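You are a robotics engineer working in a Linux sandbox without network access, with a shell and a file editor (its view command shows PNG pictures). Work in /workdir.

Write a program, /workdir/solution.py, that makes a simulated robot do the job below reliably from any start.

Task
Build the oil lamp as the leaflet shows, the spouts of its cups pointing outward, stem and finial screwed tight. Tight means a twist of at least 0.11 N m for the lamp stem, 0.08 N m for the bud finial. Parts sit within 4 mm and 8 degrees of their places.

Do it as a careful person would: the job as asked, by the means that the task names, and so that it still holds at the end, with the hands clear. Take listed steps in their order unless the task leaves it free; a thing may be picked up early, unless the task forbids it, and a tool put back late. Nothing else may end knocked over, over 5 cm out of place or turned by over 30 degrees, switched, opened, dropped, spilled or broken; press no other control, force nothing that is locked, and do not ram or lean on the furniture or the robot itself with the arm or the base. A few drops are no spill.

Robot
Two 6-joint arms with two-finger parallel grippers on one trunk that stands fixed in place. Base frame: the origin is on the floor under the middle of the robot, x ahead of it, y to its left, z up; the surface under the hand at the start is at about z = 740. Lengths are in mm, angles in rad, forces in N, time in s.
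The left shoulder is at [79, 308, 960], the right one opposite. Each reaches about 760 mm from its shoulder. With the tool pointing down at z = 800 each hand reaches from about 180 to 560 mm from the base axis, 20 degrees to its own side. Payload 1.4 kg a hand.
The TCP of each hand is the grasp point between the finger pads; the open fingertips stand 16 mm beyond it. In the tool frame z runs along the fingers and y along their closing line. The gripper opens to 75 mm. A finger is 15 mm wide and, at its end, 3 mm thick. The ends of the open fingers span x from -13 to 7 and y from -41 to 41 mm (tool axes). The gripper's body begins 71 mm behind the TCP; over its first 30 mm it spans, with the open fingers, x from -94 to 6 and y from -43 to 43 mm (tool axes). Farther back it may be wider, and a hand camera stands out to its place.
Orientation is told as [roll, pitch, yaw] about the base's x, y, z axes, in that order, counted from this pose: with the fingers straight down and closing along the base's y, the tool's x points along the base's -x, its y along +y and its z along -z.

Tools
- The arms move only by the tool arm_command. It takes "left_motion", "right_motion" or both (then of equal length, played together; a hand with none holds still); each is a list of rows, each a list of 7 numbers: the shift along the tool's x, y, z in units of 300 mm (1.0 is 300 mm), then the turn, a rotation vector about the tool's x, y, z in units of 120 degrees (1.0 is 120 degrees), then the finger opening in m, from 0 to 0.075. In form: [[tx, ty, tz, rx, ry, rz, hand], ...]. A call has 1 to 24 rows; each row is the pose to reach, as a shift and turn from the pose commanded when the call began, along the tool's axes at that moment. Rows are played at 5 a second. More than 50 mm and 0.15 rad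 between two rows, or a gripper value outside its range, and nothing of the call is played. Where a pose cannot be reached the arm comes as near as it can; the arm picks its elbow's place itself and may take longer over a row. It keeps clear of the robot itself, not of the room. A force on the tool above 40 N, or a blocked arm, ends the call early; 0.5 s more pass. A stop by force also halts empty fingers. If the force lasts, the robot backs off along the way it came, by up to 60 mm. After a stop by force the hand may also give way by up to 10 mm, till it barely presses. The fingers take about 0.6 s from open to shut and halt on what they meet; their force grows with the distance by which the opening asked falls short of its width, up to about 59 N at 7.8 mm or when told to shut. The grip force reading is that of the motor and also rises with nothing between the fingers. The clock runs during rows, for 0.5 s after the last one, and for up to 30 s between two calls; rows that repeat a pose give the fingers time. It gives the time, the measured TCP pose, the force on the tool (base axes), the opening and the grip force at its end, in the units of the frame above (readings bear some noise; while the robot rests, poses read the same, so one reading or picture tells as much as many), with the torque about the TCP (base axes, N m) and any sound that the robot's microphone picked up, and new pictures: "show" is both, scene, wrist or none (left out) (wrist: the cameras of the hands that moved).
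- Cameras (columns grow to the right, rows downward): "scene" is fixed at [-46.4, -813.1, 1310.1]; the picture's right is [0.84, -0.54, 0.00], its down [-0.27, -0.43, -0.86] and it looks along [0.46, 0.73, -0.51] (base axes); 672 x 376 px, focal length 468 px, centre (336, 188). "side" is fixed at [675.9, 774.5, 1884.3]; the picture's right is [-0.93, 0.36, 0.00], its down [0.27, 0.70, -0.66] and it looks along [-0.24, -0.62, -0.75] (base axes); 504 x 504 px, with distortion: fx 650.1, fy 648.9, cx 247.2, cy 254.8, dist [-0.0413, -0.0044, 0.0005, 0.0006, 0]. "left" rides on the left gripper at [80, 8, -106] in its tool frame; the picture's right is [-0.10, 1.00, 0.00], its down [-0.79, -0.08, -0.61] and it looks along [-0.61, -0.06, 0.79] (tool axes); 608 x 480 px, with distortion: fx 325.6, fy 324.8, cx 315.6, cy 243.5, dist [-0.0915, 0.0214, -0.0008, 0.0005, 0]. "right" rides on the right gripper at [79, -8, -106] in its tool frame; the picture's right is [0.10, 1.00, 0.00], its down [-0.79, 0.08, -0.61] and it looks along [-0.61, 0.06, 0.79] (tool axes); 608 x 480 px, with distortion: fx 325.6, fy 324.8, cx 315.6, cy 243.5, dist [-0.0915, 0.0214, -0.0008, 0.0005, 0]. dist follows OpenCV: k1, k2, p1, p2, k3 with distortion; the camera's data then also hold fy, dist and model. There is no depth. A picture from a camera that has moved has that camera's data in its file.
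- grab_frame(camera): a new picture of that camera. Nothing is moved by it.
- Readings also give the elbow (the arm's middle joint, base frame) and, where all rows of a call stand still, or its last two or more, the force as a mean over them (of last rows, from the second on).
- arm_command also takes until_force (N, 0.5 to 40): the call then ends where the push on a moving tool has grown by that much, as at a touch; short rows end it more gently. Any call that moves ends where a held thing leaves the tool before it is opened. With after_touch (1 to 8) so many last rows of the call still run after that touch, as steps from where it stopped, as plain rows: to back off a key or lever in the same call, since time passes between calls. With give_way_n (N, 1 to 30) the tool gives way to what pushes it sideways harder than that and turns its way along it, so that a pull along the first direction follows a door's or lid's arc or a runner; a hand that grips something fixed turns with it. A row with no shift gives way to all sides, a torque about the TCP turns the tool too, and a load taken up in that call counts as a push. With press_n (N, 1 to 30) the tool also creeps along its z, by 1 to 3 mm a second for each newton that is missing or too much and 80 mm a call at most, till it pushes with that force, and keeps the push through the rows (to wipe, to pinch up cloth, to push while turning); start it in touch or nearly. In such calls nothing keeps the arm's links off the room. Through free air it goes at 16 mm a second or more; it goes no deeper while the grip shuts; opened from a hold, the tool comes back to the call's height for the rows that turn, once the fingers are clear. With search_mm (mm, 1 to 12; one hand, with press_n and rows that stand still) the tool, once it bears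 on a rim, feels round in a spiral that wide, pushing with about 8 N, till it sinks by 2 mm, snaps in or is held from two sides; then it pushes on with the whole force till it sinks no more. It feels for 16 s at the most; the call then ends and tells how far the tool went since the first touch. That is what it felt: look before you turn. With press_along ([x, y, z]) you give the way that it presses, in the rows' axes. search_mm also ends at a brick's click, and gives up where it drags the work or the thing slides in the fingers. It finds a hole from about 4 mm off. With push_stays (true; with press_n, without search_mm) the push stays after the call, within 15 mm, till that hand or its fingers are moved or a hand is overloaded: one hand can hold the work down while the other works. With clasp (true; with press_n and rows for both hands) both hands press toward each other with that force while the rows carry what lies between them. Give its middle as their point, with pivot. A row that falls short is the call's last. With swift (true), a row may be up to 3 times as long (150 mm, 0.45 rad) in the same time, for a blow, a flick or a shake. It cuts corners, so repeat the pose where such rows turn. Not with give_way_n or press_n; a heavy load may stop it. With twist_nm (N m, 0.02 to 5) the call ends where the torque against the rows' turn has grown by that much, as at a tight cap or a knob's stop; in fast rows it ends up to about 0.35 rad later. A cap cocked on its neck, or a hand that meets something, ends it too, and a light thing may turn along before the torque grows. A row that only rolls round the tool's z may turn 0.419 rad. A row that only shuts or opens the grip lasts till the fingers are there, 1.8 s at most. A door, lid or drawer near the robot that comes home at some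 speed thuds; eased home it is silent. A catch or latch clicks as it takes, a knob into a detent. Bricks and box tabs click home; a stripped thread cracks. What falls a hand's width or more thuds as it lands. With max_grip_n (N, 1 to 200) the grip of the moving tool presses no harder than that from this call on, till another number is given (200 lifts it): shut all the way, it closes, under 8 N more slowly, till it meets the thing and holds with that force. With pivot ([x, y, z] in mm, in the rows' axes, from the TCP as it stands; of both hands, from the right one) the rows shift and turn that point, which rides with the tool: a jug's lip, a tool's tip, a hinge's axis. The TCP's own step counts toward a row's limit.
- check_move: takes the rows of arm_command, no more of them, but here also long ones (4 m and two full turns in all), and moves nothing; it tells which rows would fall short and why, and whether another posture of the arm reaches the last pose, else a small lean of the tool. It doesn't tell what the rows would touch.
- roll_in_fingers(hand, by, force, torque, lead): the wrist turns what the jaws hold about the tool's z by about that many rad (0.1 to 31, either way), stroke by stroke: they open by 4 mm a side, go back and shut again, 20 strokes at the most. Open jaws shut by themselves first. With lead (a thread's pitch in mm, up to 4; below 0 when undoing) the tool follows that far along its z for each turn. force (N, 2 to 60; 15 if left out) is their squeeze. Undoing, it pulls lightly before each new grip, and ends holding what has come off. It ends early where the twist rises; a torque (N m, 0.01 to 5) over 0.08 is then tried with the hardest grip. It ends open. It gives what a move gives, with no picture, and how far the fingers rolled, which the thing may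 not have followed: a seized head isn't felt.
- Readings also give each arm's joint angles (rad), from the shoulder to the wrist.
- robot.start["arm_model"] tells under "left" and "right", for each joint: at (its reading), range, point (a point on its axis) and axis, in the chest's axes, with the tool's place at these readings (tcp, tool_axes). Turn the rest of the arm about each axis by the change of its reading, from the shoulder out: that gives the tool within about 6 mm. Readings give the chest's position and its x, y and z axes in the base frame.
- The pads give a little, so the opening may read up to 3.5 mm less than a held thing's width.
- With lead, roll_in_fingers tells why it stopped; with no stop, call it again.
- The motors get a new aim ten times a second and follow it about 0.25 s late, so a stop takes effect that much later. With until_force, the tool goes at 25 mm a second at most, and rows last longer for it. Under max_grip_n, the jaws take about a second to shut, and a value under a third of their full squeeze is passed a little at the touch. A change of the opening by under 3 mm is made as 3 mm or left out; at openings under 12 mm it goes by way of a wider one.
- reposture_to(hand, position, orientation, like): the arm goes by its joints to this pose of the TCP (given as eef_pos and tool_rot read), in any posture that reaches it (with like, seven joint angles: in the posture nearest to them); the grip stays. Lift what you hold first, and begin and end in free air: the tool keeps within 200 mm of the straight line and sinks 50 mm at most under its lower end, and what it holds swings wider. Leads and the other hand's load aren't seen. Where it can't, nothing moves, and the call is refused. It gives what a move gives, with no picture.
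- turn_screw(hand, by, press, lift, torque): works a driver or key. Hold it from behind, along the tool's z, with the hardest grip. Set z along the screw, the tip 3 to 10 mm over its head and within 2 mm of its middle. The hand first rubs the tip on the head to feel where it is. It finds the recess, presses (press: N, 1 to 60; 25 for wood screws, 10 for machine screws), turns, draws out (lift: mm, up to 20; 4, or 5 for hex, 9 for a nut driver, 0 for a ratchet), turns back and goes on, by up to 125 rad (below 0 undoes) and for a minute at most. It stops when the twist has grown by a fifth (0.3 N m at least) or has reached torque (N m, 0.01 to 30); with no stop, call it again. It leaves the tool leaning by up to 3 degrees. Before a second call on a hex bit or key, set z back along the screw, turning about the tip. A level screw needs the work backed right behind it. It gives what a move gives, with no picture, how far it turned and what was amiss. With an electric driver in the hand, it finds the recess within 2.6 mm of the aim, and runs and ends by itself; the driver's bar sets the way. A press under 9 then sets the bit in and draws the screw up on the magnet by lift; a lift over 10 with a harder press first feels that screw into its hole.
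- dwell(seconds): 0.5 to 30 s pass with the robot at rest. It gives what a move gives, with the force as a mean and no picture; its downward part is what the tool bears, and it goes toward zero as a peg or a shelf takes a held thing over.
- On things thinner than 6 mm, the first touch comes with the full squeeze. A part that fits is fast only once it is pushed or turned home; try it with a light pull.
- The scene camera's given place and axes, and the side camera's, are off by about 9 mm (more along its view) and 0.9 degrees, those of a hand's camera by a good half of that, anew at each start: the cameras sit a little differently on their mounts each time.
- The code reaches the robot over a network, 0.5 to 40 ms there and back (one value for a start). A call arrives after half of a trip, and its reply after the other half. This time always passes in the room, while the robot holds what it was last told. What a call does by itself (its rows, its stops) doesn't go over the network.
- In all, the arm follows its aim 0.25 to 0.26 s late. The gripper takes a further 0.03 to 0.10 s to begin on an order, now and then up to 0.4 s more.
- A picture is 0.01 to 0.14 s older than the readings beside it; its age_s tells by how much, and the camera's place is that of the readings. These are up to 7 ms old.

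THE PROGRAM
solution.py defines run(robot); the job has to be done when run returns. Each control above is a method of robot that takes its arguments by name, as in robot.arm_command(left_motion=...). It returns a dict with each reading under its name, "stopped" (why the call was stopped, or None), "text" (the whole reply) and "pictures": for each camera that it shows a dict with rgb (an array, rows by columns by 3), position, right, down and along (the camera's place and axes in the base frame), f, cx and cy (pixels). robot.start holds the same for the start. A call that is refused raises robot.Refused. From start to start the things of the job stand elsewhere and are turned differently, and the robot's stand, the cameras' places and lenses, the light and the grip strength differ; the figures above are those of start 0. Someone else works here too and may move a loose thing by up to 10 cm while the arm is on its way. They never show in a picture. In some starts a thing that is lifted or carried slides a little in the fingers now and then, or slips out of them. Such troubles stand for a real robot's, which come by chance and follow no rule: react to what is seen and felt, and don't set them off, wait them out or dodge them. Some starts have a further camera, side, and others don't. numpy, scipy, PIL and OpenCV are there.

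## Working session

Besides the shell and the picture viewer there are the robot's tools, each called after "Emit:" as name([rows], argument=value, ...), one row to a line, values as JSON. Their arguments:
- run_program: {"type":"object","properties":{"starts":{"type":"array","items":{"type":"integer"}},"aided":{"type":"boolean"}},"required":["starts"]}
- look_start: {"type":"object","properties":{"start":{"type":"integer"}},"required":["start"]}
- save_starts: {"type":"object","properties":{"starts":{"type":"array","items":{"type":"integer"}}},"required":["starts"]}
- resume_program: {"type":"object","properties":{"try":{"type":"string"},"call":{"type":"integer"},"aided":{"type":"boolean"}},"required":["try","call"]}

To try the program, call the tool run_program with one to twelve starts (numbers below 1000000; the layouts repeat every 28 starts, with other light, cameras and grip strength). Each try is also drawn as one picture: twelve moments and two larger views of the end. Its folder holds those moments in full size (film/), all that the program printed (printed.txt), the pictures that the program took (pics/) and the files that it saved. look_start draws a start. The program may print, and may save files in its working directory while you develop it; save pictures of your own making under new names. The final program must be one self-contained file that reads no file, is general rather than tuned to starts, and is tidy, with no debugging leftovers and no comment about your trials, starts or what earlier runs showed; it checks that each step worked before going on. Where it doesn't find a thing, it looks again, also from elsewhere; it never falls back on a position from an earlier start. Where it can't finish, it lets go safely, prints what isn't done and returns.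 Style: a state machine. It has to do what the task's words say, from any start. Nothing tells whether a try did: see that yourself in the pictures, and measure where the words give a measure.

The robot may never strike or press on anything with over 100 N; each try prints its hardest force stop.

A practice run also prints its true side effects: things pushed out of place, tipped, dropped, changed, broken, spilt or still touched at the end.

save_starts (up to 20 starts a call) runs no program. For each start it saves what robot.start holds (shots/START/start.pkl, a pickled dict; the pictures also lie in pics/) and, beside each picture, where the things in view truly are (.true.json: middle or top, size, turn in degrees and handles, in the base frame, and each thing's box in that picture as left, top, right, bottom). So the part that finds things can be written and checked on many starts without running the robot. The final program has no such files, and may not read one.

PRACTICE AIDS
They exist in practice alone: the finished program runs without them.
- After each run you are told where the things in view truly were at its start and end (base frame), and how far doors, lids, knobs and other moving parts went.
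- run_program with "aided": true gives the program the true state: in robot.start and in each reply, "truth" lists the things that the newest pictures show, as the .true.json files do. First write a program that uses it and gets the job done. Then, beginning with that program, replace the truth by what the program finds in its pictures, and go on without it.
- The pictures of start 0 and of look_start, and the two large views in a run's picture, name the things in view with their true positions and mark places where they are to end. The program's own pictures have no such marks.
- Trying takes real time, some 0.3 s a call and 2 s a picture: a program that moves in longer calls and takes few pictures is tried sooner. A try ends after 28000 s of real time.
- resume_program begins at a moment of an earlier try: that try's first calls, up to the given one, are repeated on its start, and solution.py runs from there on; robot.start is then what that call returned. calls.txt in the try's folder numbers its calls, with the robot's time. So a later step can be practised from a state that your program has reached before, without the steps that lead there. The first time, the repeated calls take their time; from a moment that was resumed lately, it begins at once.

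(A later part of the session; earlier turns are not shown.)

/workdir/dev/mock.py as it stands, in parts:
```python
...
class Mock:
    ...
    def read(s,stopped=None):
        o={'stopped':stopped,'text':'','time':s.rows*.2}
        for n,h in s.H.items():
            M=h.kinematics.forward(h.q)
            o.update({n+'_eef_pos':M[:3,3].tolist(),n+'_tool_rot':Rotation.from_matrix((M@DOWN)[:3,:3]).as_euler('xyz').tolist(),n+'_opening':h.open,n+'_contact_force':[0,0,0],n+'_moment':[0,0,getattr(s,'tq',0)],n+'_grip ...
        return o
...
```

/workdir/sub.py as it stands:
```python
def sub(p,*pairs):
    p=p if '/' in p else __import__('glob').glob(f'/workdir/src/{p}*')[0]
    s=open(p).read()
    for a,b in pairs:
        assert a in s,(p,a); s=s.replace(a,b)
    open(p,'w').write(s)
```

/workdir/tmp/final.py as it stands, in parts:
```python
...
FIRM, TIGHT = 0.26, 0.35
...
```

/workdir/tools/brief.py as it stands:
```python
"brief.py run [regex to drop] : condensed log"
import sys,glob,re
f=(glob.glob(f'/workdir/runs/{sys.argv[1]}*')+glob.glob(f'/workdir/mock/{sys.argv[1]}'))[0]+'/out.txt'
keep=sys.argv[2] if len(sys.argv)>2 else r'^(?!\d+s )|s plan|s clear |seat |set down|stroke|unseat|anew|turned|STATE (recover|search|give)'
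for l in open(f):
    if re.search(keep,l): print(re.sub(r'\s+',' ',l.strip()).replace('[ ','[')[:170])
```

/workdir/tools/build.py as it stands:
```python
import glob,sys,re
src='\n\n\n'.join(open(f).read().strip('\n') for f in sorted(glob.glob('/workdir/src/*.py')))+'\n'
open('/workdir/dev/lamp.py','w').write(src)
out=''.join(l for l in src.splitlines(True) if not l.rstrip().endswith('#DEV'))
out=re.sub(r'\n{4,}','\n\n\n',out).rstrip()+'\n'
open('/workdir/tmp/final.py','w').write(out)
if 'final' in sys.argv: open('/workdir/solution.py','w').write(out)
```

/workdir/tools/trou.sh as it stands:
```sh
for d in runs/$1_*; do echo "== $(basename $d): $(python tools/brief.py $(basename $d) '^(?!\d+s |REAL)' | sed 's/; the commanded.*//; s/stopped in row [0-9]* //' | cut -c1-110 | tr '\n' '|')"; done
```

```bash
cd /workdir; grep -n "TIGHT\|FIRM\|STROKE" src/*; sed -n '/def twist/,/def screw/p' src/70_fitting*; cat > tmp/scr.py <<'E'
import glob,re
import numpy as np
rows=[]
for f in sorted(glob.glob('runs/05[2-9]_*/out.txt')):
    L=open(f).read().split('\n'); seq=[]
    for i,l in enumerate(L):
        if ' screwed ' in l:
            n=[float(x) for x in re.findall(r'-?\d+\.?\d*',l.split('screwed')[1])]
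            seq.append(n)
        elif 'STATE' in l and seq:
            rows.append((f[5:17],seq)); seq=[]
odd=0
for name,seq in rows:
    last=seq[-1]
    mx=max([abs((s[6]+36)%72-36) for s in seq[:-1]] or [0])
    if last[9]<0.36 or abs((last[6]+36)%72-36)<15 or last[0]>0.9 or mx>6: print(name,len(seq),'h',last[0],'turn',last[6],'mz',last[9],'| prev max turn',round(mx,1),'prev mz',[s[9] for s in seq[-4:-1]], 'prev h',[s[0] for s in seq[-4:-1]])
print(len(rows))
E
python tmp/scr.py
```

```text
src/70_fitting.py:9:STROKE = 170 * DEG
src/70_fitting.py:10:FIRM, TIGHT = 0.26, 0.35
src/70_fitting.py:274:            self.sweep(hand, tools, twist_nm=TIGHT - 0.1)
src/70_fitting.py:282:        grasp, reach = self.best_stroke([part], self.lamp_moves(-STROKE))
src/70_fitting.py:287:            return self.lamp_moves(-reach * STROKE) @ shift(bench.pose_of(part)[:3, 3] + height * Z) @ start
src/70_fitting.py:289:        for _ in range(int((part.kind.thread + 4) * 2 * np.pi / (reach * STROKE))):
src/70_fitting.py:291:            before, resists = bench.lamp.pose, twists[-1] > TIGHT or sum(twist > FIRM for twist in twists) > 2
    def twist(self, hand, tools):
        """One stroke of screwing; gives the twist at its end."""
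        try:
            self.sweep(hand, tools, twist_nm=TIGHT - 0.1)
        except Resisted:
            note("resisted", None, [], hand.reading("moment"))  #DEV
            self.sweep(hand, self.lamp_moves(-0.16) @ hand.tool, hold=2)
        return hand.reading("moment")[2]

    def screw(self, part):
055_start253 7 h -0.07 turn -4.41 mz 0.47 | prev max turn 0.3 prev mz [0.09, 0.08, 0.09] prev h [2.37, 1.8, 1.09]
055_start253 14 h 0.72 turn 0.16 mz 0.43 | prev max turn 0.1 prev mz [0.08, 0.05, 0.06] prev h [0.03, -0.36, -0.72]
055_start255 7 h 0.16 turn -2.19 mz 0.49 | prev max turn 0.2 prev mz [0.1, 0.07, 0.05] prev h [1.81, 1.4, 1.08]
055_start255 15 h -0.11 turn -0.9 mz 0.51 | prev max turn 0.1 prev mz [0.06, 0.08, 0.3] prev h [0.08, -0.46, 0.04]
055_start260 7 h 0.62 turn -0.06 mz 0.56 | prev max turn 0.7 prev mz [0.04, 0.05, 0.05] prev h [2.27, 1.66, 0.97]
055_start260 18 h -0.28 turn 0.35 mz 0.4 | prev max turn 0.1 prev mz [0.05, 0.07, 0.03] prev h [1.67, 1.39, 0.94]
055_start264 7 h -0.49 turn -2.59 mz 0.43 | prev max turn 0.2 prev mz [0.09, 0.05, 0.07] prev h [0.99, 0.57, 0.11]
055_start264 17 h -0.9 turn 0.09 mz 0.39 | prev max turn 0.1 prev mz [0.04, 0.12, 0.03] prev h [0.66, 0.18, -0.14]
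055_start268 7 h 0.33 turn 0.05 mz 0.54 | prev max turn 0.6 prev mz [0.05, 0.06, 0.03] prev h [2.28, 1.31, 0.99]
055_start268 15 h 0.12 turn 0.39 mz 0.43 | prev max turn 0.5 prev mz [0.09, 0.05, 0.32] prev h [0.55, 0.22, 0.2]
055_start271 7 h -1.15 turn -5.84 mz 0.51 | prev max turn 0.1 prev mz [0.04, 0.07, 0.07] prev h [0.35, -0.26, -0.68]
055_start271 16 h -1.16 turn 0.08 mz 0.39 | prev max turn 0.2 prev mz [0.03, 0.13, 0.28] prev h [-0.68, -1.05, -1.09]
055_start275 7 h 0.16 turn -1.71 mz 0.61 | prev max turn 0.4 prev mz [0.09, 0.05, 0.07] prev h [1.67, 1.09, 0.35]
055_start275 14 h 0.59 turn -0.11 mz 0.44 | prev max turn 1.0 prev mz [0.05, 0.07, 0.05] prev h [1.9, 1.39, 0.98]
055_start278 8 h 0.1 turn -3.05 mz 0.54 | prev max turn 0.4 prev mz [0.04, 0.01, 0.05] prev h [1.47, 0.63, 0.46]
055_start278 18 h -0.17 turn -0.0 mz 0.39 | prev max turn 0.1 prev mz [0.06, 0.07, 0.04] prev h [0.83, 0.55, 0.19]
056_start282 7 h -0.3 turn 0.05 mz 0.47 | prev max turn 0.0 prev mz [0.07, 0.04, 0.04] prev h [1.53, 0.89, 0.29]
056_start282 22 h -0.67 turn -0.01 mz 0.37 | prev max turn 0.3 prev mz [0.07, 0.19, 0.25] prev h [-0.25, -0.5, -0.69]
056_start285 7 h -1.29 turn 0.03 mz 0.53 | prev max turn 0.2 prev mz [0.1, 0.08, 0.06] prev h [0.44, -0.25, -0.68]
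056_start285 18 h -0.58 turn 0.02 mz 0.38 | prev max turn 0.5 prev mz [0.08, 0.18, 0.3] prev h [0.32, -0.0, -0.38]
056_start287 7 h -0.22 turn -1.66 mz 0.56 | prev max turn 0.3 prev mz [0.08, 0.05, 0.0] prev h [1.27, 0.71, 0.19]
056_start287 16 h -0.09 turn -0.07 mz 0.33 | prev max turn 0.4 prev mz [0.04, 0.35, 0.31] prev h [0.2, 0.6, -0.08]
056_start290 7 h -0.11 turn -3.07 mz 0.62 | prev max turn 0.1 prev mz [0.04, 0.05, 0.09] prev h [1.96, 1.47, 0.84]
056_start290 17 h 0.68 turn -0.27 mz 0.41 | prev max turn 0.4 prev mz [0.07, 0.07, 0.09] prev h [0.99, 0.6, 0.29]
056_start293 7 h -0.57 turn -1.8 mz 0.58 | prev max turn 0.2 prev mz [0.07, 0.05, 0.06] prev h [0.99, 0.53, -0.11]
056_start293 20 h -0.46 turn 0.19 mz 0.4 | prev max turn 0.5 prev mz [0.08, 0.08, 0.35] prev h [0.92, 0.56, -0.12]
056_start296 7 h -0.35 turn -1.11 mz 0.54 | prev max turn 0.1 prev mz [0.06, 0.09, 0.06] prev h [1.33, 0.87, 0.22]
056_start296 14 h 0.1 turn -0.16 mz 0.36 | prev max turn 0.2 prev mz [0.1, 0.02, 0.07] prev h [0.83, 0.26, -0.1]
056_start305 7 h -0.52 turn -4.16 mz 0.52 | prev max turn 0.2 prev mz [0.04, 0.04, 0.06] prev h [0.85, 0.32, -0.23]
056_start305 14 h -0.32 turn -0.0 mz 0.4 | prev max turn 0.3 prev mz [0.02, 0.05, 0.04] prev h [1.37, 0.92, 0.58]
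057_start312 7 h -1.13 turn -1.32 mz 0.48 | prev max turn 0.1 prev mz [0.09, 0.11, 0.08] prev h [0.58, -0.15, -0.63]
057_start312 17 h -0.94 turn -0.08 mz 0.41 | prev max turn 0.4 prev mz [0.04, 0.05, 0.03] prev h [0.2, -0.16, -0.57]
057_start319 7 h 1.25 turn -3.91 mz 0.55 | prev max turn 0.3 prev mz [0.07, 0.08, 0.09] prev h [3.23, 2.66, 2.17]
057_start319 14 h 0.24 turn 0.15 mz 0.43 | prev max turn 0.2 prev mz [0.1, 0.08, 0.1] prev h [2.8, 2.27, 1.56]
057_start322 7 h -0.2 turn -0.1 mz 0.53 | prev max turn 0.1 prev mz [0.08, 0.02, 0.03] prev h [1.5, 1.0, 0.4]
057_start322 16 h -0.51 turn 0.04 mz 0.5 | prev max turn 0.6 prev mz [0.06, 0.06, 0.35] prev h [0.72, 0.2, -0.18]
057_start325 7 h -0.32 turn -0.73 mz 0.52 | prev max turn 0.4 prev mz [0.09, 0.03, 0.08] prev h [1.58, 0.79, 0.34]
057_start325 18 h -0.61 turn -0.08 mz 0.45 | prev max turn 0.2 prev mz [0.03, 0.05, 0.31] prev h [0.15, -0.27, -0.5]
057_start326 7 h -0.44 turn -1.25 mz 0.48 | prev max turn 0.1 prev mz [0.04, 0.06, 0.05] prev h [1.11, 0.67, 0.07]
057_start326 15 h 0.55 turn -0.12 mz 0.53 | prev max turn 0.5 prev mz [0.06, 0.05, 0.04] prev h [1.82, 1.49, 0.94]
057_start327 7 h -1.38 turn -13.89 mz 0.56 | prev max turn 0.3 prev mz [0.05, 0.08, 0.03] prev h [0.74, 0.16, -0.49]
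057_start327 14 h -1.32 turn -0.31 mz 0.37 | prev max turn 0.1 prev mz [0.05, 0.04, 0.04] prev h [-0.05, -0.34, -0.67]
057_start328 7 h -0.1 turn -4.57 mz 0.51 | prev max turn 0.2 prev mz [0.06, 0.05, 0.07] prev h [1.41, 0.74, 0.2]
057_start328 16 h -0.31 turn 0.12 mz 0.41 | prev max turn 0.1 prev mz [0.08, 0.1, 0.09] prev h [0.69, 0.38, -0.07]
057_start332 7 h -0.75 turn -0.8 mz 0.59 | prev max turn 0.1 prev mz [0.11, 0.07, 0.04] prev h [1.1, 0.49, -0.19]
057_start332 17 h -0.82 turn 0.27 mz 0.45 | prev max turn 0.4 prev mz [0.09, 0.07, 0.08] prev h [0.34, 0.04, -0.35]
058_start340 7 h -0.1 turn -0.66 mz 0.51 | prev max turn 0.6 prev mz [0.1, 0.07, 0.12] prev h [1.53, 0.92, 0.5]
058_start340 16 h -0.34 turn 0.06 mz 0.43 | prev max turn 0.4 prev mz [0.05, 0.05, 0.04] prev h [1.06, 0.82, 0.64]
058_start347 7 h -0.03 turn -13.25 mz 0.57 | prev max turn 0.2 prev mz [0.05, 0.09, 0.07] prev h [1.38, 1.02, 0.44]
058_start347 14 h 0.19 turn -0.04 mz 0.38 | prev max turn 0.1 prev mz [0.09, 0.03, 0.03] prev h [1.42, 0.97, 0.39]
058_start349 7 h -0.79 turn -5.45 mz 0.52 | prev max turn 0.1 prev mz [0.07, 0.06, 0.08] prev h [0.69, 0.03, -0.5]
058_start349 18 h -0.57 turn -0.18 mz 0.46 | prev max turn 0.4 prev mz [0.03, 0.08, 0.34] prev h [1.18, 0.91, -0.01]
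058_start350 7 h 0.13 turn -0.13 mz 0.49 | prev max turn 0.3 prev mz [0.06, 0.06, 0.03] prev h [1.41, 0.82, 0.31]
058_start350 17 h -0.41 turn 0.38 mz 0.42 | prev max turn 0.1 prev mz [0.03, 0.21, 0.35] prev h [-0.08, -0.27, -0.38]
058_start353 7 h -0.06 turn -4.18 mz 0.54 | prev max turn 0.1 prev mz [0.05, 0.04, 0.05] prev h [1.7, 1.01, 0.4]
058_start353 17 h -0.14 turn 0.29 mz 0.41 | prev max turn 0.2 prev mz [0.03, 0.04, 0.2] prev h [1.27, 1.0, 0.59]
058_start357 7 h 0.19 turn -4.04 mz 0.49 | prev max turn 0.3 prev mz [0.07, 0.04, 0.08] prev h [1.91, 1.39, 0.77]
058_start357 14 h -0.21 turn -0.33 mz 0.39 | prev max turn 0.2 prev mz [0.05, 0.08, 0.08] prev h [0.61, 0.07, -0.24]
058_start360 7 h -0.04 turn -1.22 mz 0.42 | prev max turn 0.3 prev mz [0.08, 0.07, 0.06] prev h [1.69, 1.15, 0.47]
058_start360 18 h -0.05 turn 0.0 mz 0.43 | prev max turn 0.3 prev mz [0.04, 0.01, 0.35] prev h [0.06, -0.26, -0.66]
058_start361 7 h -0.29 turn 0.16 mz 0.5 | prev max turn 0.0 prev mz [0.09, 0.04, 0.03] prev h [1.2, 0.65, -0.01]
058_start361 14 h 0.24 turn -0.09 mz 0.42 | prev max turn 0.4 prev mz [0.05, 0.05, 0.08] prev h [1.87, 1.26, 0.8]
059_start363 7 h -1.09 turn -0.46 mz 0.5 | prev max turn 0.1 prev mz [0.04, 0.05, 0.05] prev h [0.64, -0.02, -0.58]
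059_start363 14 h -0.58 turn -0.35 mz 0.37 | prev max turn 0.2 prev mz [0.07, 0.07, 0.04] prev h [0.02, -0.36, -0.89]
059_start365 7 h -0.26 turn -6.42 mz 0.55 | prev max turn 0.1 prev mz [0.05, 0.08, 0.07] prev h [1.68, 1.15, 0.46]
059_start365 14 h 0.17 turn -0.17 mz 0.47 | prev max turn 0.2 prev mz [0.06, 0.07, 0.09] prev h [1.58, 0.9, 0.28]
059_start367 7 h 1.46 turn -2.74 mz 0.57 | prev max turn 1.6 prev mz [0.08, 0.06, 0.08] prev h [2.61, 2.21, 1.79]
059_start367 14 h 0.55 turn 0.68 mz 0.44 | prev max turn 0.7 prev mz [0.05, 0.03, 0.05] prev h [1.71, 1.46, 0.29]
059_start370 7 h -1.27 turn -3.12 mz 0.55 | prev max turn 0.2 prev mz [0.06, 0.08, 0.04] prev h [0.53, -0.01, -0.64]
059_start370 14 h -0.11 turn -0.14 mz 0.43 | prev max turn 0.2 prev mz [0.03, 0.08, 0.09] prev h [0.21, -0.27, -0.62]
059_start372 7 h -1.1 turn -0.05 mz 0.52 | prev max turn 0.1 prev mz [0.05, 0.1, 0.07] prev h [0.99, 0.2, -0.2]
059_start376 7 h -0.98 turn -2.18 mz 0.58 | prev max turn 0.3 prev mz [0.05, 0.07, 0.0] prev h [0.89, 0.29, -0.35]
059_start376 14 h 0.22 turn -0.04 mz 0.41 | prev max turn 0.2 prev mz [0.07, 0.07, 0.08] prev h [1.2, 0.71, 0.21]
059_start383 7 h -0.16 turn -0.01 mz 0.45 | prev max turn 0.2 prev mz [0.04, 0.02, 0.04] prev h [1.29, 0.72, 0.06]
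059_start383 16 h -0.59 turn -0.02 mz 0.33 | prev max turn 0.1 prev mz [0.05, 0.35, 0.3] prev h [0.29, -0.42, -0.7]
059_start390 7 h -0.51 turn -5.1 mz 0.52 | prev max turn 0.1 prev mz [0.06, 0.07, 0.07] prev h [0.8, 0.35, -0.27]
059_start390 18 h -0.86 turn 0.01 mz 0.4 | prev max turn 0.3 prev mz [0.03, 0.15, 0.3] prev h [-0.12, -0.57, -0.89]
77
```

```bash
cd /workdir; grep -l "does not get tight" runs/*/out.txt; python - <<'E'
from sub import sub
sub('70',("""            part.tight = (resists or turned) and height < 2
""","""            down = height < np.clip(1 + sum(twist > TIGHT for twist in twists), 2, 3.5)
            part.tight = down and (resists or turned and twists[-1] > FIRM)
"""))
E
python tools/build.py; python tools/lint.py | grep -v undefined; cat solution.py
```

```text
runs/037_start35/out.txt
import sys,traceback; sys.path.insert(0,'/workdir/dev')
from ex import *
def run(robot):
    sys.stdout=open('out.txt','w',buffering=1); t0=time.time(); b=None
    try: b=Builder(robot); b.run()
    except Exception: print(traceback.format_exc())
    print('REAL',time.time()-t0,'RSS',__import__('resource').getrusage(0).ru_maxrss//1000)
    if robot.start.get('truth') is not None: verdict(robot)
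```

Emit:
run_program(starts=[392,393,395,400,404,411,418,428])

```text
start 392: the program ran to its end; ended at 1397 s after 940 calls; force stops 0; side effects: none; picture: runs/062_start392/film.png
truly, at the start (base frame, mm): lamp arm middle [404.0, 234.0, 780.0], turned 0.0 degrees; oil cup middle [233.0, -79.0, 762.0], turned -35.0 degrees; lamp arm middle [404.0, 192.0, 780.0], turned 0.0 degrees; oil cup middle [538.0, -293.0, 754.0], turned 128.0 degrees; lamp arm middle [404.0, 150.0, 780.0], turned 0.0 degrees; oil cup middle [286.0, -332.0, 762.0], turned -45.0 degrees; lamp arm middle [404.0, 108.0, 780.0], turned 0.0 degrees; oil cup middle [263.0, -207.0, 762.0], turned 173.0 degrees; lamp arm middle [404.0, 66.0, 780.0], turned 0.0 degrees; oil cup middle [391.0, -330.0, 762.0], turned 112.0 degrees; locking collar middle [301.0, 123.0, 757.0], turned 175.0 degrees; top dish middle [453.0, -438.0, 761.0], turned -117.0 degrees; lamp stem middle [521.0, -118.0, 758.0], turned -89.0 degrees; bud finial middle [349.0, -474.0, 758.0], turned -115.0 degrees; red pill case middle [280.0, 525.0, 749.0], turned 90.0 degrees; oil lamp base middle [375.0, -100.0, 805.0], turned -90.0 degrees
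truly, at the end (base frame, mm): lamp arm middle [334.0, -57.0, 821.0], turned 132.0 degrees; oil cup middle [385.0, -197.0, 844.0], turned -84.0 degrees; lamp arm middle [381.0, -159.0, 821.0], turned -84.0 degrees; oil cup middle [422.0, -16.0, 844.0], turned 61.0 degrees; lamp arm middle [320.0, -125.0, 821.0], turned -156.0 degrees; oil cup middle [469.0, -120.0, 844.0], turned -12.0 degrees; lamp arm middle [404.0, -49.0, 821.0], turned 60.0 degrees; oil cup middle [286.0, -141.0, 844.0], turned -156.0 degrees; lamp arm middle [432.0, -112.0, 821.0], turned -12.0 degrees; oil cup middle [309.0, -29.0, 844.0], turned 132.0 degrees; locking collar middle [373.0, -101.0, 844.0], turned 54.0 degrees; top dish middle [375.0, -100.0, 920.0], turned -79.0 degrees; lamp stem middle [374.0, -101.0, 897.0], turned 125.0 degrees; bud finial middle [374.0, -101.0, 954.0], turned 116.0 degrees; red pill case middle [280.0, 525.0, 749.0], turned 90.0 degrees; brown mailer right inner wall middle [330.0, 603.0, 741.0], turned to 0.0 degrees (shut 90.0, open 0.0)
truly, parts that move: brown mailer right inner wall turns from 90 (shut) to 0 (open) degrees: 0 at the start, 0 to 0 on the way, 0 at the end

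start 393: the program ran to its end; ended at 1298 s after 813 calls; force stops 0; side effects: none; picture: runs/062_start393/film.png
truly, at the start (base frame, mm): lamp arm middle [504.0, 384.0, 780.0], turned 0.0 degrees; oil cup middle [590.0, -65.0, 762.0], turned 84.0 degrees; lamp arm middle [504.0, 342.0, 780.0], turned 0.0 degrees; oil cup middle [435.0, -62.0, 762.0], turned -88.0 degrees; lamp arm middle [504.0, 300.0, 780.0], turned 0.0 degrees; oil cup middle [449.0, -242.0, 762.0], turned -124.0 degrees; lamp arm middle [504.0, 258.0, 780.0], turned 0.0 degrees; oil cup middle [379.0, -139.0, 762.0], turned 116.0 degrees; lamp arm middle [504.0, 216.0, 780.0], turned 0.0 degrees; oil cup middle [387.0, -345.0, 753.0], turned -177.0 degrees; locking collar middle [589.0, 149.0, 757.0], turned -25.0 degrees; top dish middle [607.0, -264.0, 761.0], turned 177.0 degrees; lamp stem middle [706.0, 324.0, 752.0], turned 33.0 degrees; bud finial middle [364.0, 85.0, 760.0], turned 112.0 degrees; red pill case middle [380.0, 675.0, 749.0], turned 90.0 degrees; brass paperweight middle [470.0, 675.0, 748.0], turned 100.0 degrees
truly, at the end (base frame, mm): lamp arm middle [439.0, 83.0, 821.0], turned 16.0 degrees; oil cup middle [475.0, 93.0, 844.0], turned 17.0 degrees; lamp arm middle [415.0, 17.0, 821.0], turned -56.0 degrees; oil cup middle [436.0, -14.0, 844.0], turned -57.0 degrees; lamp arm middle [346.0, 20.0, 821.0], turned -128.0 degrees; oil cup middle [291.0, 99.0, 844.0], turned 160.0 degrees; lamp arm middle [326.0, 86.0, 821.0], turned 160.0 degrees; oil cup middle [322.0, -10.0, 844.0], turned -128.0 degrees; lamp arm middle [384.0, 125.0, 821.0], turned 88.0 degrees; oil cup middle [385.0, 163.0, 844.0], turned 88.0 degrees; locking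 collar middle [381.0, 66.0, 844.0], turned -110.0 degrees; top dish middle [382.0, 67.0, 920.0], turned -178.0 degrees; lamp stem middle [382.0, 66.0, 897.0], turned 36.0 degrees; bud finial middle [382.0, 66.0, 954.0], turned 18.0 degrees; brass paperweight middle [470.0, 675.0, 748.0], turned 100.0 degrees; brown mailer right inner wall middle [430.0, 754.0, 741.0], turned to 0.0 degrees (shut 90.0, open 0.0)
truly, parts that move: brown mailer right inner wall turns from 90 (shut) to 0 (open) degrees: 0 at the start, 0 to 0 on the way, 0 at the end

start 395: the program ran to its end; ended at 1542 s after 966 calls; force stops 0; side effects: none; picture: runs/062_start395/film.png
truly, at the start (base frame, mm): lamp arm middle [504.0, 384.0, 780.0], turned 0.0 degrees; oil cup middle [395.0, 185.0, 762.0], turned 12.0 degrees; lamp arm middle [504.0, 342.0, 780.0], turned 0.0 degrees; oil cup middle [375.0, -347.0, 753.0], turned -82.0 degrees; lamp arm middle [504.0, 300.0, 780.0], turned 0.0 degrees; oil cup middle [655.0, -85.0, 757.0], turned -94.0 degrees; lamp arm middle [504.0, 258.0, 780.0], turned 0.0 degrees; oil cup middle [602.0, 47.0, 762.0], turned -31.0 degrees; lamp arm middle [504.0, 216.0, 780.0], turned 0.0 degrees; oil cup middle [436.0, -147.0, 762.0], turned 164.0 degrees; locking collar middle [650.0, 152.0, 753.0], turned -104.0 degrees; top dish middle [484.0, -344.0, 755.0], turned -65.0 degrees; lamp stem middle [319.0, 27.0, 760.0], turned -14.0 degrees; bud finial middle [500.0, -166.0, 760.0], turned -139.0 degrees; oil lamp base middle [475.0, 50.0, 805.0], turned -90.0 degrees; red felt board middle [465.0, 50.0, 762.0], turned -90.0 degrees
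truly, at the end (base frame, mm): lamp arm middle [343.0, 152.0, 821.0], turned 133.0 degrees; oil cup middle [395.0, 13.0, 844.0], turned -83.0 degrees; lamp arm middle [390.0, 50.0, 821.0], turned -83.0 degrees; oil cup middle [479.0, 90.0, 844.0], turned -11.0 degrees; lamp arm middle [412.0, 160.0, 821.0], turned 61.0 degrees; oil cup middle [583.0, 446.0, 753.0], turned -19.0 degrees; lamp arm middle [330.0, 84.0, 821.0], turned -155.0 degrees; oil cup middle [431.0, 193.0, 844.0], turned 61.0 degrees; lamp arm middle [441.0, 97.0, 821.0], turned -11.0 degrees; oil cup middle [295.0, 68.0, 844.0], turned -155.0 degrees; locking collar middle [383.0, 108.0, 844.0], turned -80.0 degrees; top dish middle [484.0, -345.0, 755.0], turned -66.0 degrees; lamp stem middle [383.0, 109.0, 897.0], turned -129.0 degrees; bud finial middle [500.0, -166.0, 760.0], turned -139.0 degrees; red pill case middle [380.0, 675.0, 749.0], turned 90.0 degrees; brass paperweight middle [470.0, 675.0, 748.0], turned 100.0 degrees

start 400: the program ran to its end; ended at 1454 s after 908 calls; force stops 0; side effects: none; picture: runs/062_start400/film.png
truly, at the start (base frame, mm): lamp arm middle [454.0, 384.0, 780.0], turned 0.0 degrees; oil cup middle [316.0, 83.0, 762.0], turned -99.0 degrees; lamp arm middle [454.0, 342.0, 780.0], turned 0.0 degrees; oil cup middle [299.0, -69.0, 762.0], turned 44.0 degrees; lamp arm middle [454.0, 300.0, 780.0], turned 0.0 degrees; oil cup middle [541.0, -258.0, 762.0], turned 148.0 degrees; lamp arm middle [454.0, 258.0, 780.0], turned 0.0 degrees; oil cup middle [599.0, -154.0, 753.0], turned 67.0 degrees; lamp arm middle [454.0, 216.0, 780.0], turned 0.0 degrees; oil cup middle [273.0, 12.0, 762.0], turned -1.0 degrees; locking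 collar middle [537.0, 116.0, 757.0], turned 49.0 degrees; top dish middle [424.0, -137.0, 761.0], turned -73.0 degrees; lamp stem middle [303.0, 254.0, 760.0], turned 168.0 degrees; bud finial middle [536.0, -339.0, 751.0], turned 169.0 degrees; oil lamp base middle [425.0, 50.0, 805.0], turned -90.0 degrees; red felt board middle [415.0, 50.0, 762.0], turned -90.0 degrees
truly, at the end (base frame, mm): lamp arm middle [437.0, -13.0, 821.0], turned -77.0 degrees; oil cup middle [341.0, -6.0, 844.0], turned -149.0 degrees; lamp arm middle [374.0, 14.0, 821.0], turned -149.0 degrees; oil cup middle [461.0, 134.0, 844.0], turned 67.0 degrees; lamp arm middle [447.0, 99.0, 821.0], turned 67.0 degrees; oil cup middle [351.0, 108.0, 844.0], turned 139.0 degrees; lamp arm middle [483.0, 40.0, 821.0], turned -5.0 degrees; oil cup middle [521.0, 37.0, 844.0], turned -5.0 degrees; lamp arm middle [379.0, 83.0, 821.0], turned 139.0 degrees; oil cup middle [446.0, -49.0, 844.0], turned -77.0 degrees; locking collar middle [424.0, 45.0, 844.0], turned -89.0 degrees; top dish middle [424.0, 45.0, 920.0], turned -109.0 degrees; lamp stem middle [424.0, 45.0, 897.0], turned 52.0 degrees; bud finial middle [424.0, 45.0, 954.0], turned -60.0 degrees; red pill case middle [330.0, 675.0, 749.0], turned 90.0 degrees; brass paperweight middle [420.0, 675.0, 748.0], turned 100.0 degrees

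start 404: the program ran to its end; ended at 1367 s after 893 calls; force stops 0; side effects: none; picture: runs/062_start404/film.png
truly, at the start (base frame, mm): lamp arm middle [454.0, 334.0, 780.0], turned 0.0 degrees; oil cup middle [518.0, -365.0, 762.0], turned -85.0 degrees; lamp arm middle [454.0, 292.0, 780.0], turned 0.0 degrees; oil cup middle [375.0, -386.0, 753.0], turned -116.0 degrees; lamp arm middle [454.0, 250.0, 780.0], turned 0.0 degrees; oil cup middle [570.0, -130.0, 762.0], turned -37.0 degrees; lamp arm middle [454.0, 208.0, 780.0], turned 0.0 degrees; oil cup middle [543.0, -52.0, 762.0], turned 18.0 degrees; lamp arm middle [454.0, 166.0, 780.0], turned 0.0 degrees; oil cup middle [331.0, -183.0, 762.0], turned 39.0 degrees; locking collar middle [313.0, 102.0, 757.0], turned 152.0 degrees; top dish middle [598.0, -278.0, 755.0], turned 4.0 degrees; lamp stem middle [588.0, 90.0, 756.0], turned -49.0 degrees; bud finial middle [307.0, 20.0, 760.0], turned -81.0 degrees; red pill case middle [330.0, 625.0, 749.0], turned 90.0 degrees; brass paperweight middle [420.0, 625.0, 748.0], turned 100.0 degrees
truly, at the end (base frame, mm): lamp arm middle [374.0, 23.0, 821.0], turned 57.0 degrees; oil cup middle [281.0, 49.0, 844.0], turned 129.0 degrees; lamp arm middle [346.0, -86.0, 821.0], turned -87.0 degrees; oil cup middle [348.0, -123.0, 844.0], turned -87.0 degrees; lamp arm middle [400.0, -42.0, 821.0], turned -15.0 degrees; oil cup middle [436.0, -51.0, 844.0], turned -15.0 degrees; lamp arm middle [305.0, 19.0, 821.0], turned 129.0 degrees; oil cup middle [395.0, 55.0, 844.0], turned 57.0 degrees; lamp arm middle [287.0, -48.0, 821.0], turned -159.0 degrees; oil cup middle [252.0, -62.0, 844.0], turned -159.0 degrees;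 locking collar middle [342.0, -27.0, 844.0], turned 77.0 degrees; top dish middle [343.0, -26.0, 920.0], turned 53.0 degrees; lamp stem middle [343.0, -27.0, 897.0], turned -14.0 degrees; bud finial middle [343.0, -27.0, 954.0], turned 30.0 degrees; red pill case middle [330.0, 625.0, 749.0], turned 90.0 degrees; brass paperweight middle [420.0, 625.0, 748.0], turned 100.0 degrees

start 411: the program ran to its end; ended at 1566 s after 1011 calls; force stops 0; side effects: none; picture: runs/062_start411/film.png
truly, at the start (base frame, mm): lamp arm middle [699.0, -156.0, 780.0], turned -45.0 degrees; oil cup middle [171.0, -662.0, 754.0], turned -59.0 degrees; lamp arm middle [669.0, -185.0, 780.0], turned -45.0 degrees; oil cup middle [487.0, -475.0, 762.0], turned -136.0 degrees; lamp arm middle [639.0, -215.0, 780.0], turned -45.0 degrees; oil cup middle [94.0, -529.0, 762.0], turned -154.0 degrees; lamp arm middle [610.0, -245.0, 780.0], turned -45.0 degrees; oil cup middle [223.0, -408.0, 762.0], turned -139.0 degrees; lamp arm middle [580.0, -274.0, 780.0], turned -45.0 degrees; oil cup middle [277.0, -309.0, 762.0], turned -53.0 degrees; locking collar middle [571.0, -65.0, 757.0], turned 12.0 degrees; top dish middle [287.0, -618.0, 761.0], turned -145.0 degrees; lamp stem middle [555.0, -499.0, 754.0], turned -15.0 degrees; bud finial middle [232.0, -692.0, 758.0], turned -121.0 degrees; oil lamp base middle [442.0, -371.0, 805.0], turned -135.0 degrees; red felt board middle [435.0, -364.0, 762.0], turned -135.0 degrees
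truly, at the end (base frame, mm): lamp arm middle [415.0, -421.0, 821.0], turned -124.0 degrees; oil cup middle [508.0, -447.0, 844.0], turned -52.0 degrees; lamp arm middle [485.0, -418.0, 821.0], turned -52.0 degrees; oil cup middle [394.0, -452.0, 844.0], turned -124.0 degrees; lamp arm middle [391.0, -356.0, 821.0], turned 164.0 degrees; oil cup middle [444.0, -275.0, 844.0], turned 93.0 degrees; lamp arm middle [503.0, -351.0, 821.0], turned 20.0 degrees; oil cup middle [355.0, -345.0, 844.0], turned 164.0 degrees; lamp arm middle [446.0, -313.0, 821.0], turned 92.0 degrees; oil cup middle [539.0, -338.0, 844.0], turned 20.0 degrees; locking collar middle [448.0, -371.0, 844.0], turned 19.0 degrees; top dish middle [447.0, -371.0, 920.0], turned -53.0 degrees; lamp stem middle [448.0, -372.0, 897.0], turned 108.0 degrees; bud finial middle [448.0, -372.0, 954.0], turned 103.0 degrees; oil lamp base middle [448.0, -372.0, 805.0], turned -70.0 degrees; red felt board middle [435.0, -364.0, 762.0], turned -135.0 degrees

start 418: the program ran to its end; ended at 1663 s after 1015 calls; force stops 0; side effects: none; picture: runs/062_start418/film.png
truly, at the start (base frame, mm): lamp arm middle [554.0, 334.0, 780.0], turned 0.0 degrees; oil cup middle [704.0, -191.0, 756.0], turned -89.0 degrees; lamp arm middle [554.0, 292.0, 780.0], turned 0.0 degrees; oil cup middle [374.0, 42.0, 762.0], turned 146.0 degrees; lamp arm middle [554.0, 250.0, 780.0], turned 0.0 degrees; oil cup middle [635.0, -97.0, 762.0], turned 18.0 degrees; lamp arm middle [554.0, 208.0, 780.0], turned 0.0 degrees; oil cup middle [416.0, -388.0, 753.0], turned 22.0 degrees; lamp arm middle [554.0, 166.0, 780.0], turned 0.0 degrees; oil cup middle [686.0, -354.0, 758.0], turned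 -149.0 degrees; locking collar middle [468.0, 181.0, 757.0], turned 87.0 degrees; top dish middle [509.0, -155.0, 761.0], turned 34.0 degrees; lamp stem middle [379.0, 172.0, 760.0], turned 54.0 degrees; bud finial middle [497.0, -253.0, 760.0], turned 168.0 degrees; brass paperweight middle [520.0, 625.0, 748.0], turned 100.0 degrees; brown mailer right inner wall middle [480.0, 704.0, 741.0], turned to 0.0 degrees (shut 90.0, open 0.0)
truly, at the end (base frame, mm): lamp arm middle [399.0, 91.0, 821.0], turned 126.0 degrees; oil cup middle [570.0, -251.0, 762.0], turned 118.0 degrees; lamp arm middle [378.0, 25.0, 821.0], turned -162.0 degrees; oil cup middle [526.0, 13.0, 844.0], turned -18.0 degrees; lamp arm middle [469.0, 91.0, 821.0], turned 54.0 degrees; oil cup middle [341.0, 13.0, 844.0], turned -162.0 degrees; lamp arm middle [434.0, -16.0, 821.0], turned -90.0 degrees; oil cup middle [377.0, 122.0, 844.0], turned 125.0 degrees; lamp arm middle [490.0, 25.0, 821.0], turned -18.0 degrees; oil cup middle [491.0, 121.0, 844.0], turned 54.0 degrees; locking collar middle [433.0, 44.0, 844.0], turned -151.0 degrees; top dish middle [509.0, -155.0, 761.0], turned 33.0 degrees; lamp stem middle [434.0, 43.0, 897.0], turned -104.0 degrees; bud finial middle [497.0, -253.0, 760.0], turned 168.0 degrees
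truly, parts that move: brown mailer right inner wall turns from 90 (shut) to 0 (open) degrees: 0 at the start, 0 to 0 on the way, 0 at the end; brown mailer right front ear turns from 90 (shut) to 0 (open) degrees: -0 at the start, -0 to -0 on the way, -0 at the end

start 428: the program ran to its end; ended at 1526 s after 957 calls; force stops 0; side effects: none; picture: runs/062_start428/film.png
truly, at the start (base frame, mm): lamp arm middle [454.0, 384.0, 780.0], turned 0.0 degrees; oil cup middle [316.0, 83.0, 762.0], turned -99.0 degrees; lamp arm middle [454.0, 342.0, 780.0], turned 0.0 degrees; oil cup middle [299.0, -69.0, 762.0], turned 44.0 degrees; lamp arm middle [454.0, 300.0, 780.0], turned 0.0 degrees; oil cup middle [541.0, -258.0, 762.0], turned 148.0 degrees; lamp arm middle [454.0, 258.0, 780.0], turned 0.0 degrees; oil cup middle [599.0, -154.0, 753.0], turned 67.0 degrees; lamp arm middle [454.0, 216.0, 780.0], turned 0.0 degrees; oil cup middle [273.0, 12.0, 762.0], turned -1.0 degrees; locking collar middle [537.0, 116.0, 757.0], turned 49.0 degrees; top dish middle [424.0, -137.0, 761.0], turned -73.0 degrees; lamp stem middle [303.0, 254.0, 760.0], turned 168.0 degrees; bud finial middle [536.0, -339.0, 751.0], turned 169.0 degrees; oil lamp base middle [425.0, 50.0, 805.0], turned -90.0 degrees; red felt board middle [415.0, 50.0, 762.0], turned -90.0 degrees
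truly, at the end (base frame, mm): lamp arm middle [474.0, 18.0, 821.0], turned -42.0 degrees; oil cup middle [502.0, -6.0, 844.0], turned -42.0 degrees; lamp arm middle [481.0, 87.0, 821.0], turned 30.0 degrees; oil cup middle [391.0, -31.0, 844.0], turned -114.0 degrees; lamp arm middle [417.0, 115.0, 821.0], turned 102.0 degrees; oil cup middle [408.0, 152.0, 844.0], turned 102.0 degrees; lamp arm middle [371.0, 63.0, 821.0], turned 174.0 degrees; oil cup middle [333.0, 67.0, 844.0], turned 174.0 degrees; lamp arm middle [406.0, 3.0, 821.0], turned -114.0 degrees; oil cup middle [513.0, 107.0, 844.0], turned 30.0 degrees; locking collar middle [430.0, 58.0, 844.0], turned 121.0 degrees; top dish middle [429.0, 58.0, 920.0], turned -62.0 degrees; lamp stem middle [430.0, 57.0, 897.0], turned 21.0 degrees; bud finial middle [430.0, 57.0, 954.0], turned -54.0 degrees; red pill case middle [330.0, 675.0, 749.0], turned 90.0 degrees; brass paperweight middle [420.0, 675.0, 748.0], turned 100.0 degrees
```

```bash
cd /workdir; sh tools/trou.sh 062; python tools/brief.py 062_start395 | tail -70 | cut -c1-190
```

```text
== 062_start392: pick: the cup is not where it was|The lamp is built.|
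== 062_start393: The lamp is built.|
== 062_start395: pick: the cup is not where it was|lay_down: (left hand): the held thing left the tool|the cup has fallen|pick: the cup is not where it was|pick: the cup is not where it was|not found: cup|Not done: 1 x cup not fitted; 1 x dish not fitted; 1 x finial not fitted|
== 062_start400: pick: the finial is not where it was|The lamp is built.|
== 062_start404: The lamp is built.|
== 062_start411: pick: the cup is not where it was|The lamp is built.|
== 062_start418: lay_down: (right hand): the held thing left the tool|the cup has fallen|pick: the cup is not where it was|pick: the cup is not where it was|pick: the cup is not where it was|pick: the cup is not where it was|Not done: 1 x cup not fitted; 1 x dish not fitted; 1 x finial not fitted|
== 062_start428: pick: the cup is not where it was|The lamp is built.|
40s clear stem [322.8 31.29 763.38] 0.00 inf 3.04
43s set down stem right [371.83 -168.31 749. ] 0.00 1.11 61
45s clear cup [397.85 185.74 763.18] 0.01 5.42 2.01
46s set down cup left [377.77 278.48 749. ] 0.00 0.06 51
47s stroke base left 3.00 0.00 1.00
48s turned 0.00 [-118.1 1.34 0. ] -0.89 [-103.58 2.58 1.97]
48s plan arm [506.74 302.62 780.74] left True 0.00 0.18 0.00 0.18 0
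49s seat arm left 4 0.04 0.00 5.90 slide 1.19
50s plan arm [507.34 386.46 779.78] left True 0.00 0.19 0.00 0.18 0
51s seat arm left 0 0.64 0.00 5.26 slide 0.74
53s plan arm [506.91 217.29 779.95] left True 0.00 0.19 0.00 0.18 0
53s seat arm left 3 0.82 0.00 5.35 slide 2.02
56s plan arm [508.24 259.47 780.34] left True 0.00 0.34 0.00 0.29 0
56s seat arm left 1 1.89 0.00 5.80 slide 2.20
58s plan arm [507.53 344.52 779.54] left True 72.00 1.80 0.00 0.50 0
59s stroke arm left 3.25 3.28 1.00
60s turned 78.00 [5.12 -2.75 -0. ] 65.72 [7.68 5.56 1.85]
60s plan arm [507.53 344.52 779.54] left True 0.00 0.63 0.00 0.44 0
61s seat arm left 2 1.33 0.00 5.20 slide 3.04
63s plan collar [661.2 151.29 749.73] left True 0.00 2.31 0.00 0.00 0
64s seat collar left 0 0.01 75.00 38.33 slide 3.06
66s plan stem [372.7 -169.49 796.31] right True 0.00 0.42 0.00 0.00 0
67s seat stem right 0 0.00 15.00 15.67 slide 1.29
69s stroke stem left 3.30 0.54 1.00
77s plan cup [382.39 281. 762.92] left True 0.00 0.02 0.00 0.00 0
78s seat cup left 2 0.38 0.00 0.84 slide 2.42
84s plan cup [371.65 -349.29 753.32] right True 0.00 0.02 0.00 0.00 0
85s seat cup right 3 0.59 0.00 1.06 slide 0.76
89s plan cup [439.93 -150.56 766.05] right True 0.00 0.73 0.00 0.00 0
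90s plan cup [437.84 -147.68 761.46] right True 0.00 0.99 0.00 0.00 0
90s seat cup right 1 0.50 0.00 21.68 slide 1.24
98s plan cup [610.9 46.3 763.19] left True 0.00 1.59 0.00 0.00 0
105s anew#245 cup 0.52 [608.47 49.45 763.4 ] 0.32
105s seat cup left 4 0.00 0.00 28.64 slide 1.21
108s plan cup [655.88 -88.08 758.49] right False 0.00 3.02 inf 0.00 0.04
110s set down cup right [397.93 -206.86 759.05] 63.51 7.57 64
113s plan cup [400.42 -218.04 766.07] left False 0.00 3.06 3.80 0.00 0.09
116s set down cup left [558.55 320.81 758.5 ] 62.07 5.90 64
122s anew#277 cup 0.56 [560.26 332. 766.99] 60.39
124s plan cup [560.27 332.55 766.7 ] left False 0.00 3.00 2.92 0.00 0.02
pick: the cup is not where it was
124s STATE recover
134s plan cup [559.48 336.06 767.78] left False 0.00 3.01 2.19 0.00 0.03
138s plan cup [570.36 332.25 764.11] left False 0.00 3.00 0.80 0.00 0.02
144s anew#292 cup 0.54 [570.99 333.19 763.13] 63.56
146s set down cup left [380.2 389.48 758.88] 63.20 3.21 64
lay_down: stopped in row 6 (left hand): the held thing left the tool; the commanded pose is now the measured one
147s STATE recover
the cup has fallen
153s STATE search
169s plan cup [513.19 97.9 760.87] left True 0.00 0.66 0.17 0.00 0
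pick: the cup is not where it was
170s STATE recover
178s STATE search
197s stroke stem left 3.00 0.36 1.00
201s turned -96.00 [-4.06 14.44 0. ] -91.00 [-4.6 16.27 0.54]
202s stroke stem left 3.00 0.43 1.00
209s turned -150.00 [-2.08 14.86 0. ] -72.56 [0.13 17.93 2.74]
209s stroke stem left 3.00 0.51 1.00
212s turned -60.00 [0.14 15. 0. ] -55.16 [0. 13.66 0.98]
215s plan cup [454.83 22.4 771.45] right False 0.00 50.66 10.66 0.00 0
pick: the cup is not where it was
217s STATE recover
222s STATE search
not found: cup
237s STATE give_up
Not done: 1 x cup not fitted; 1 x dish not fitted; 1 x finial not fitted
REAL 1246.058716058731 RSS 296
```

```bash
cd /workdir; python tools/brief.py 062_start418 | tail -90 | cut -c1-190
```

```text
43s clear cup [375.21 42.63 763.65] 0.00 inf 2.01
45s set down cup left [420.87 262.54 749. ] 0.00 0.14 48
47s clear stem [381.57 173.49 763.07] 0.00 6.87 4.15
50s anew#49 stem 0.54 [375.99 171.42 761.11] 92.70
51s set down stem left [479.83 283.53 762.58] 92.70 3.13 56
53s stroke base left 3.67 20.00 1.00
54s turned 0.00 [-119.91 50.4 -0. ] 1.89 [-102.37 42. 0.93]
54s plan arm [554.08 294.08 777.14] left True 0.00 1.82 0.00 0.18 0
55s seat arm left 0 0.12 0.00 5.15 slide 1.61
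57s plan arm [554.89 336.31 776.72] left True 0.00 2.02 0.00 0.18 0
58s seat arm left 4 0.10 0.00 5.61 slide 1.44
61s plan arm [555.14 209.83 776.02] left True 0.00 2.82 0.54 0.18 0
62s seat arm left 1 0.78 0.00 4.83 slide 0.63
64s plan arm [555.08 251.93 776.28] left True 0.00 2.85 0.66 0.18 0
65s seat arm left 3 0.80 0.00 5.80 slide 0.22
68s plan arm [554.65 168.07 776.11] left True 0.00 3.16 0.66 0.66 0
69s seat arm left 2 0.27 0.00 32.85 slide 1.60
72s plan collar [468.55 182.98 754.66] left True 0.00 0.35 0.00 0.01 0
72s seat collar left 0 0.00 105.00 9.03 slide 1.03
74s plan stem [459.69 322.94 758.86] left True 0.00 1.74 0.00 0.10 0
75s seat stem left 0 0.00 -30.00 47.29 slide 2.18
83s stroke stem left 3.01 0.21 1.00
92s plan cup [415.6 -390.12 751.77] right True 0.00 0.09 0.00 0.00 0
93s seat cup right 4 0.49 0.00 0.96 slide 1.13
95s plan cup [418.52 260.7 761.02] left True 0.00 0.16 0.00 0.00 0
96s seat cup left 2 0.13 0.00 10.43 slide 1.92
101s plan cup [635.82 -96.75 762.03] right True 0.00 1.58 0.00 0.00 0
101s seat cup right 0 0.01 0.00 28.26 slide 2.19
104s plan cup [689.45 -350.91 754.83] right False 0.00 3.10 inf 0.00 0.11
108s plan cup [695.12 -353.65 750.28] right False 0.00 3.00 0.12 0.00 0.00
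112s anew#248 cup 0.57 [693.98 -355.26 754.12] 27.73
115s plan cup [693.98 -355.26 754.12] right False 0.00 3.00 0.74 0.00 0.00
120s anew#251 cup 0.58 [685.2 -353.6 759.65] 23.52
123s plan cup [685.2 -353.6 759.65] right False 0.00 3.00 0.18 0.00 0.01
126s set down cup right [527.58 -311.16 753.41] 24.26 3.39 61
133s anew#259 cup 0.54 [529.32 -310.99 762.78] 0.92
133s plan cup [529.35 -311.29 762.62] right True 0.00 0.18 0.00 0.00 0
134s seat cup right 3 0.03 0.00 12.04 slide 2.42
137s plan cup [703.21 -190.73 756.22] right False 0.00 3.24 inf 0.00 0.00
139s plan cup [705.7 -191.69 752.62] right False 0.00 3.17 inf 0.00 0.01
141s set down cup right [420.66 -205.34 759.94] 65.59 11.18 61
lay_down: stopped in row 10 (right hand): the held thing left the tool; the commanded pose is now the measured one
141s STATE recover
the cup has fallen
147s STATE search
168s plan cup [429.08 -90.38 768.61] right False 0.00 3.01 2.10 0.00 0.03
170s stroke stem left 3.30 0.38 1.00
177s turned -132.00 [0.6 -2.82 -0. ] -123.81 [0.93 -6.84 1.68]
179s plan cup [422.75 -76.92 778.16] right False 0.00 3.69 0.07 0.37 0.20
pick: the cup is not where it was
181s STATE recover
187s STATE search
203s stroke stem left 3.30 0.29 1.00
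206s turned -42.00 [-1.79 3.5 -0. ] -37.70 [4.72 3.21 0.75]
208s plan cup [498.15 -59.98 764.78] right False 0.00 3.11 2.64 0.00 0.11
pick: the cup is not where it was
210s STATE recover
215s STATE search
222s plan cup [583.88 -70.76 770.06] right False 0.00 4.18 4.91 0.01 0.18
pick: the cup is not where it was
224s STATE recover
228s STATE search
261s plan cup [493.1 -25.61 760.58] right False 0.00 2.66 0.65 0.01 0
pick: the cup is not where it was
263s STATE recover
269s STATE search
284s STATE give_up
Not done: 1 x cup not fitted; 1 x dish not fitted; 1 x finial not fitted
REAL 1365.2314960956573 RSS 296
```

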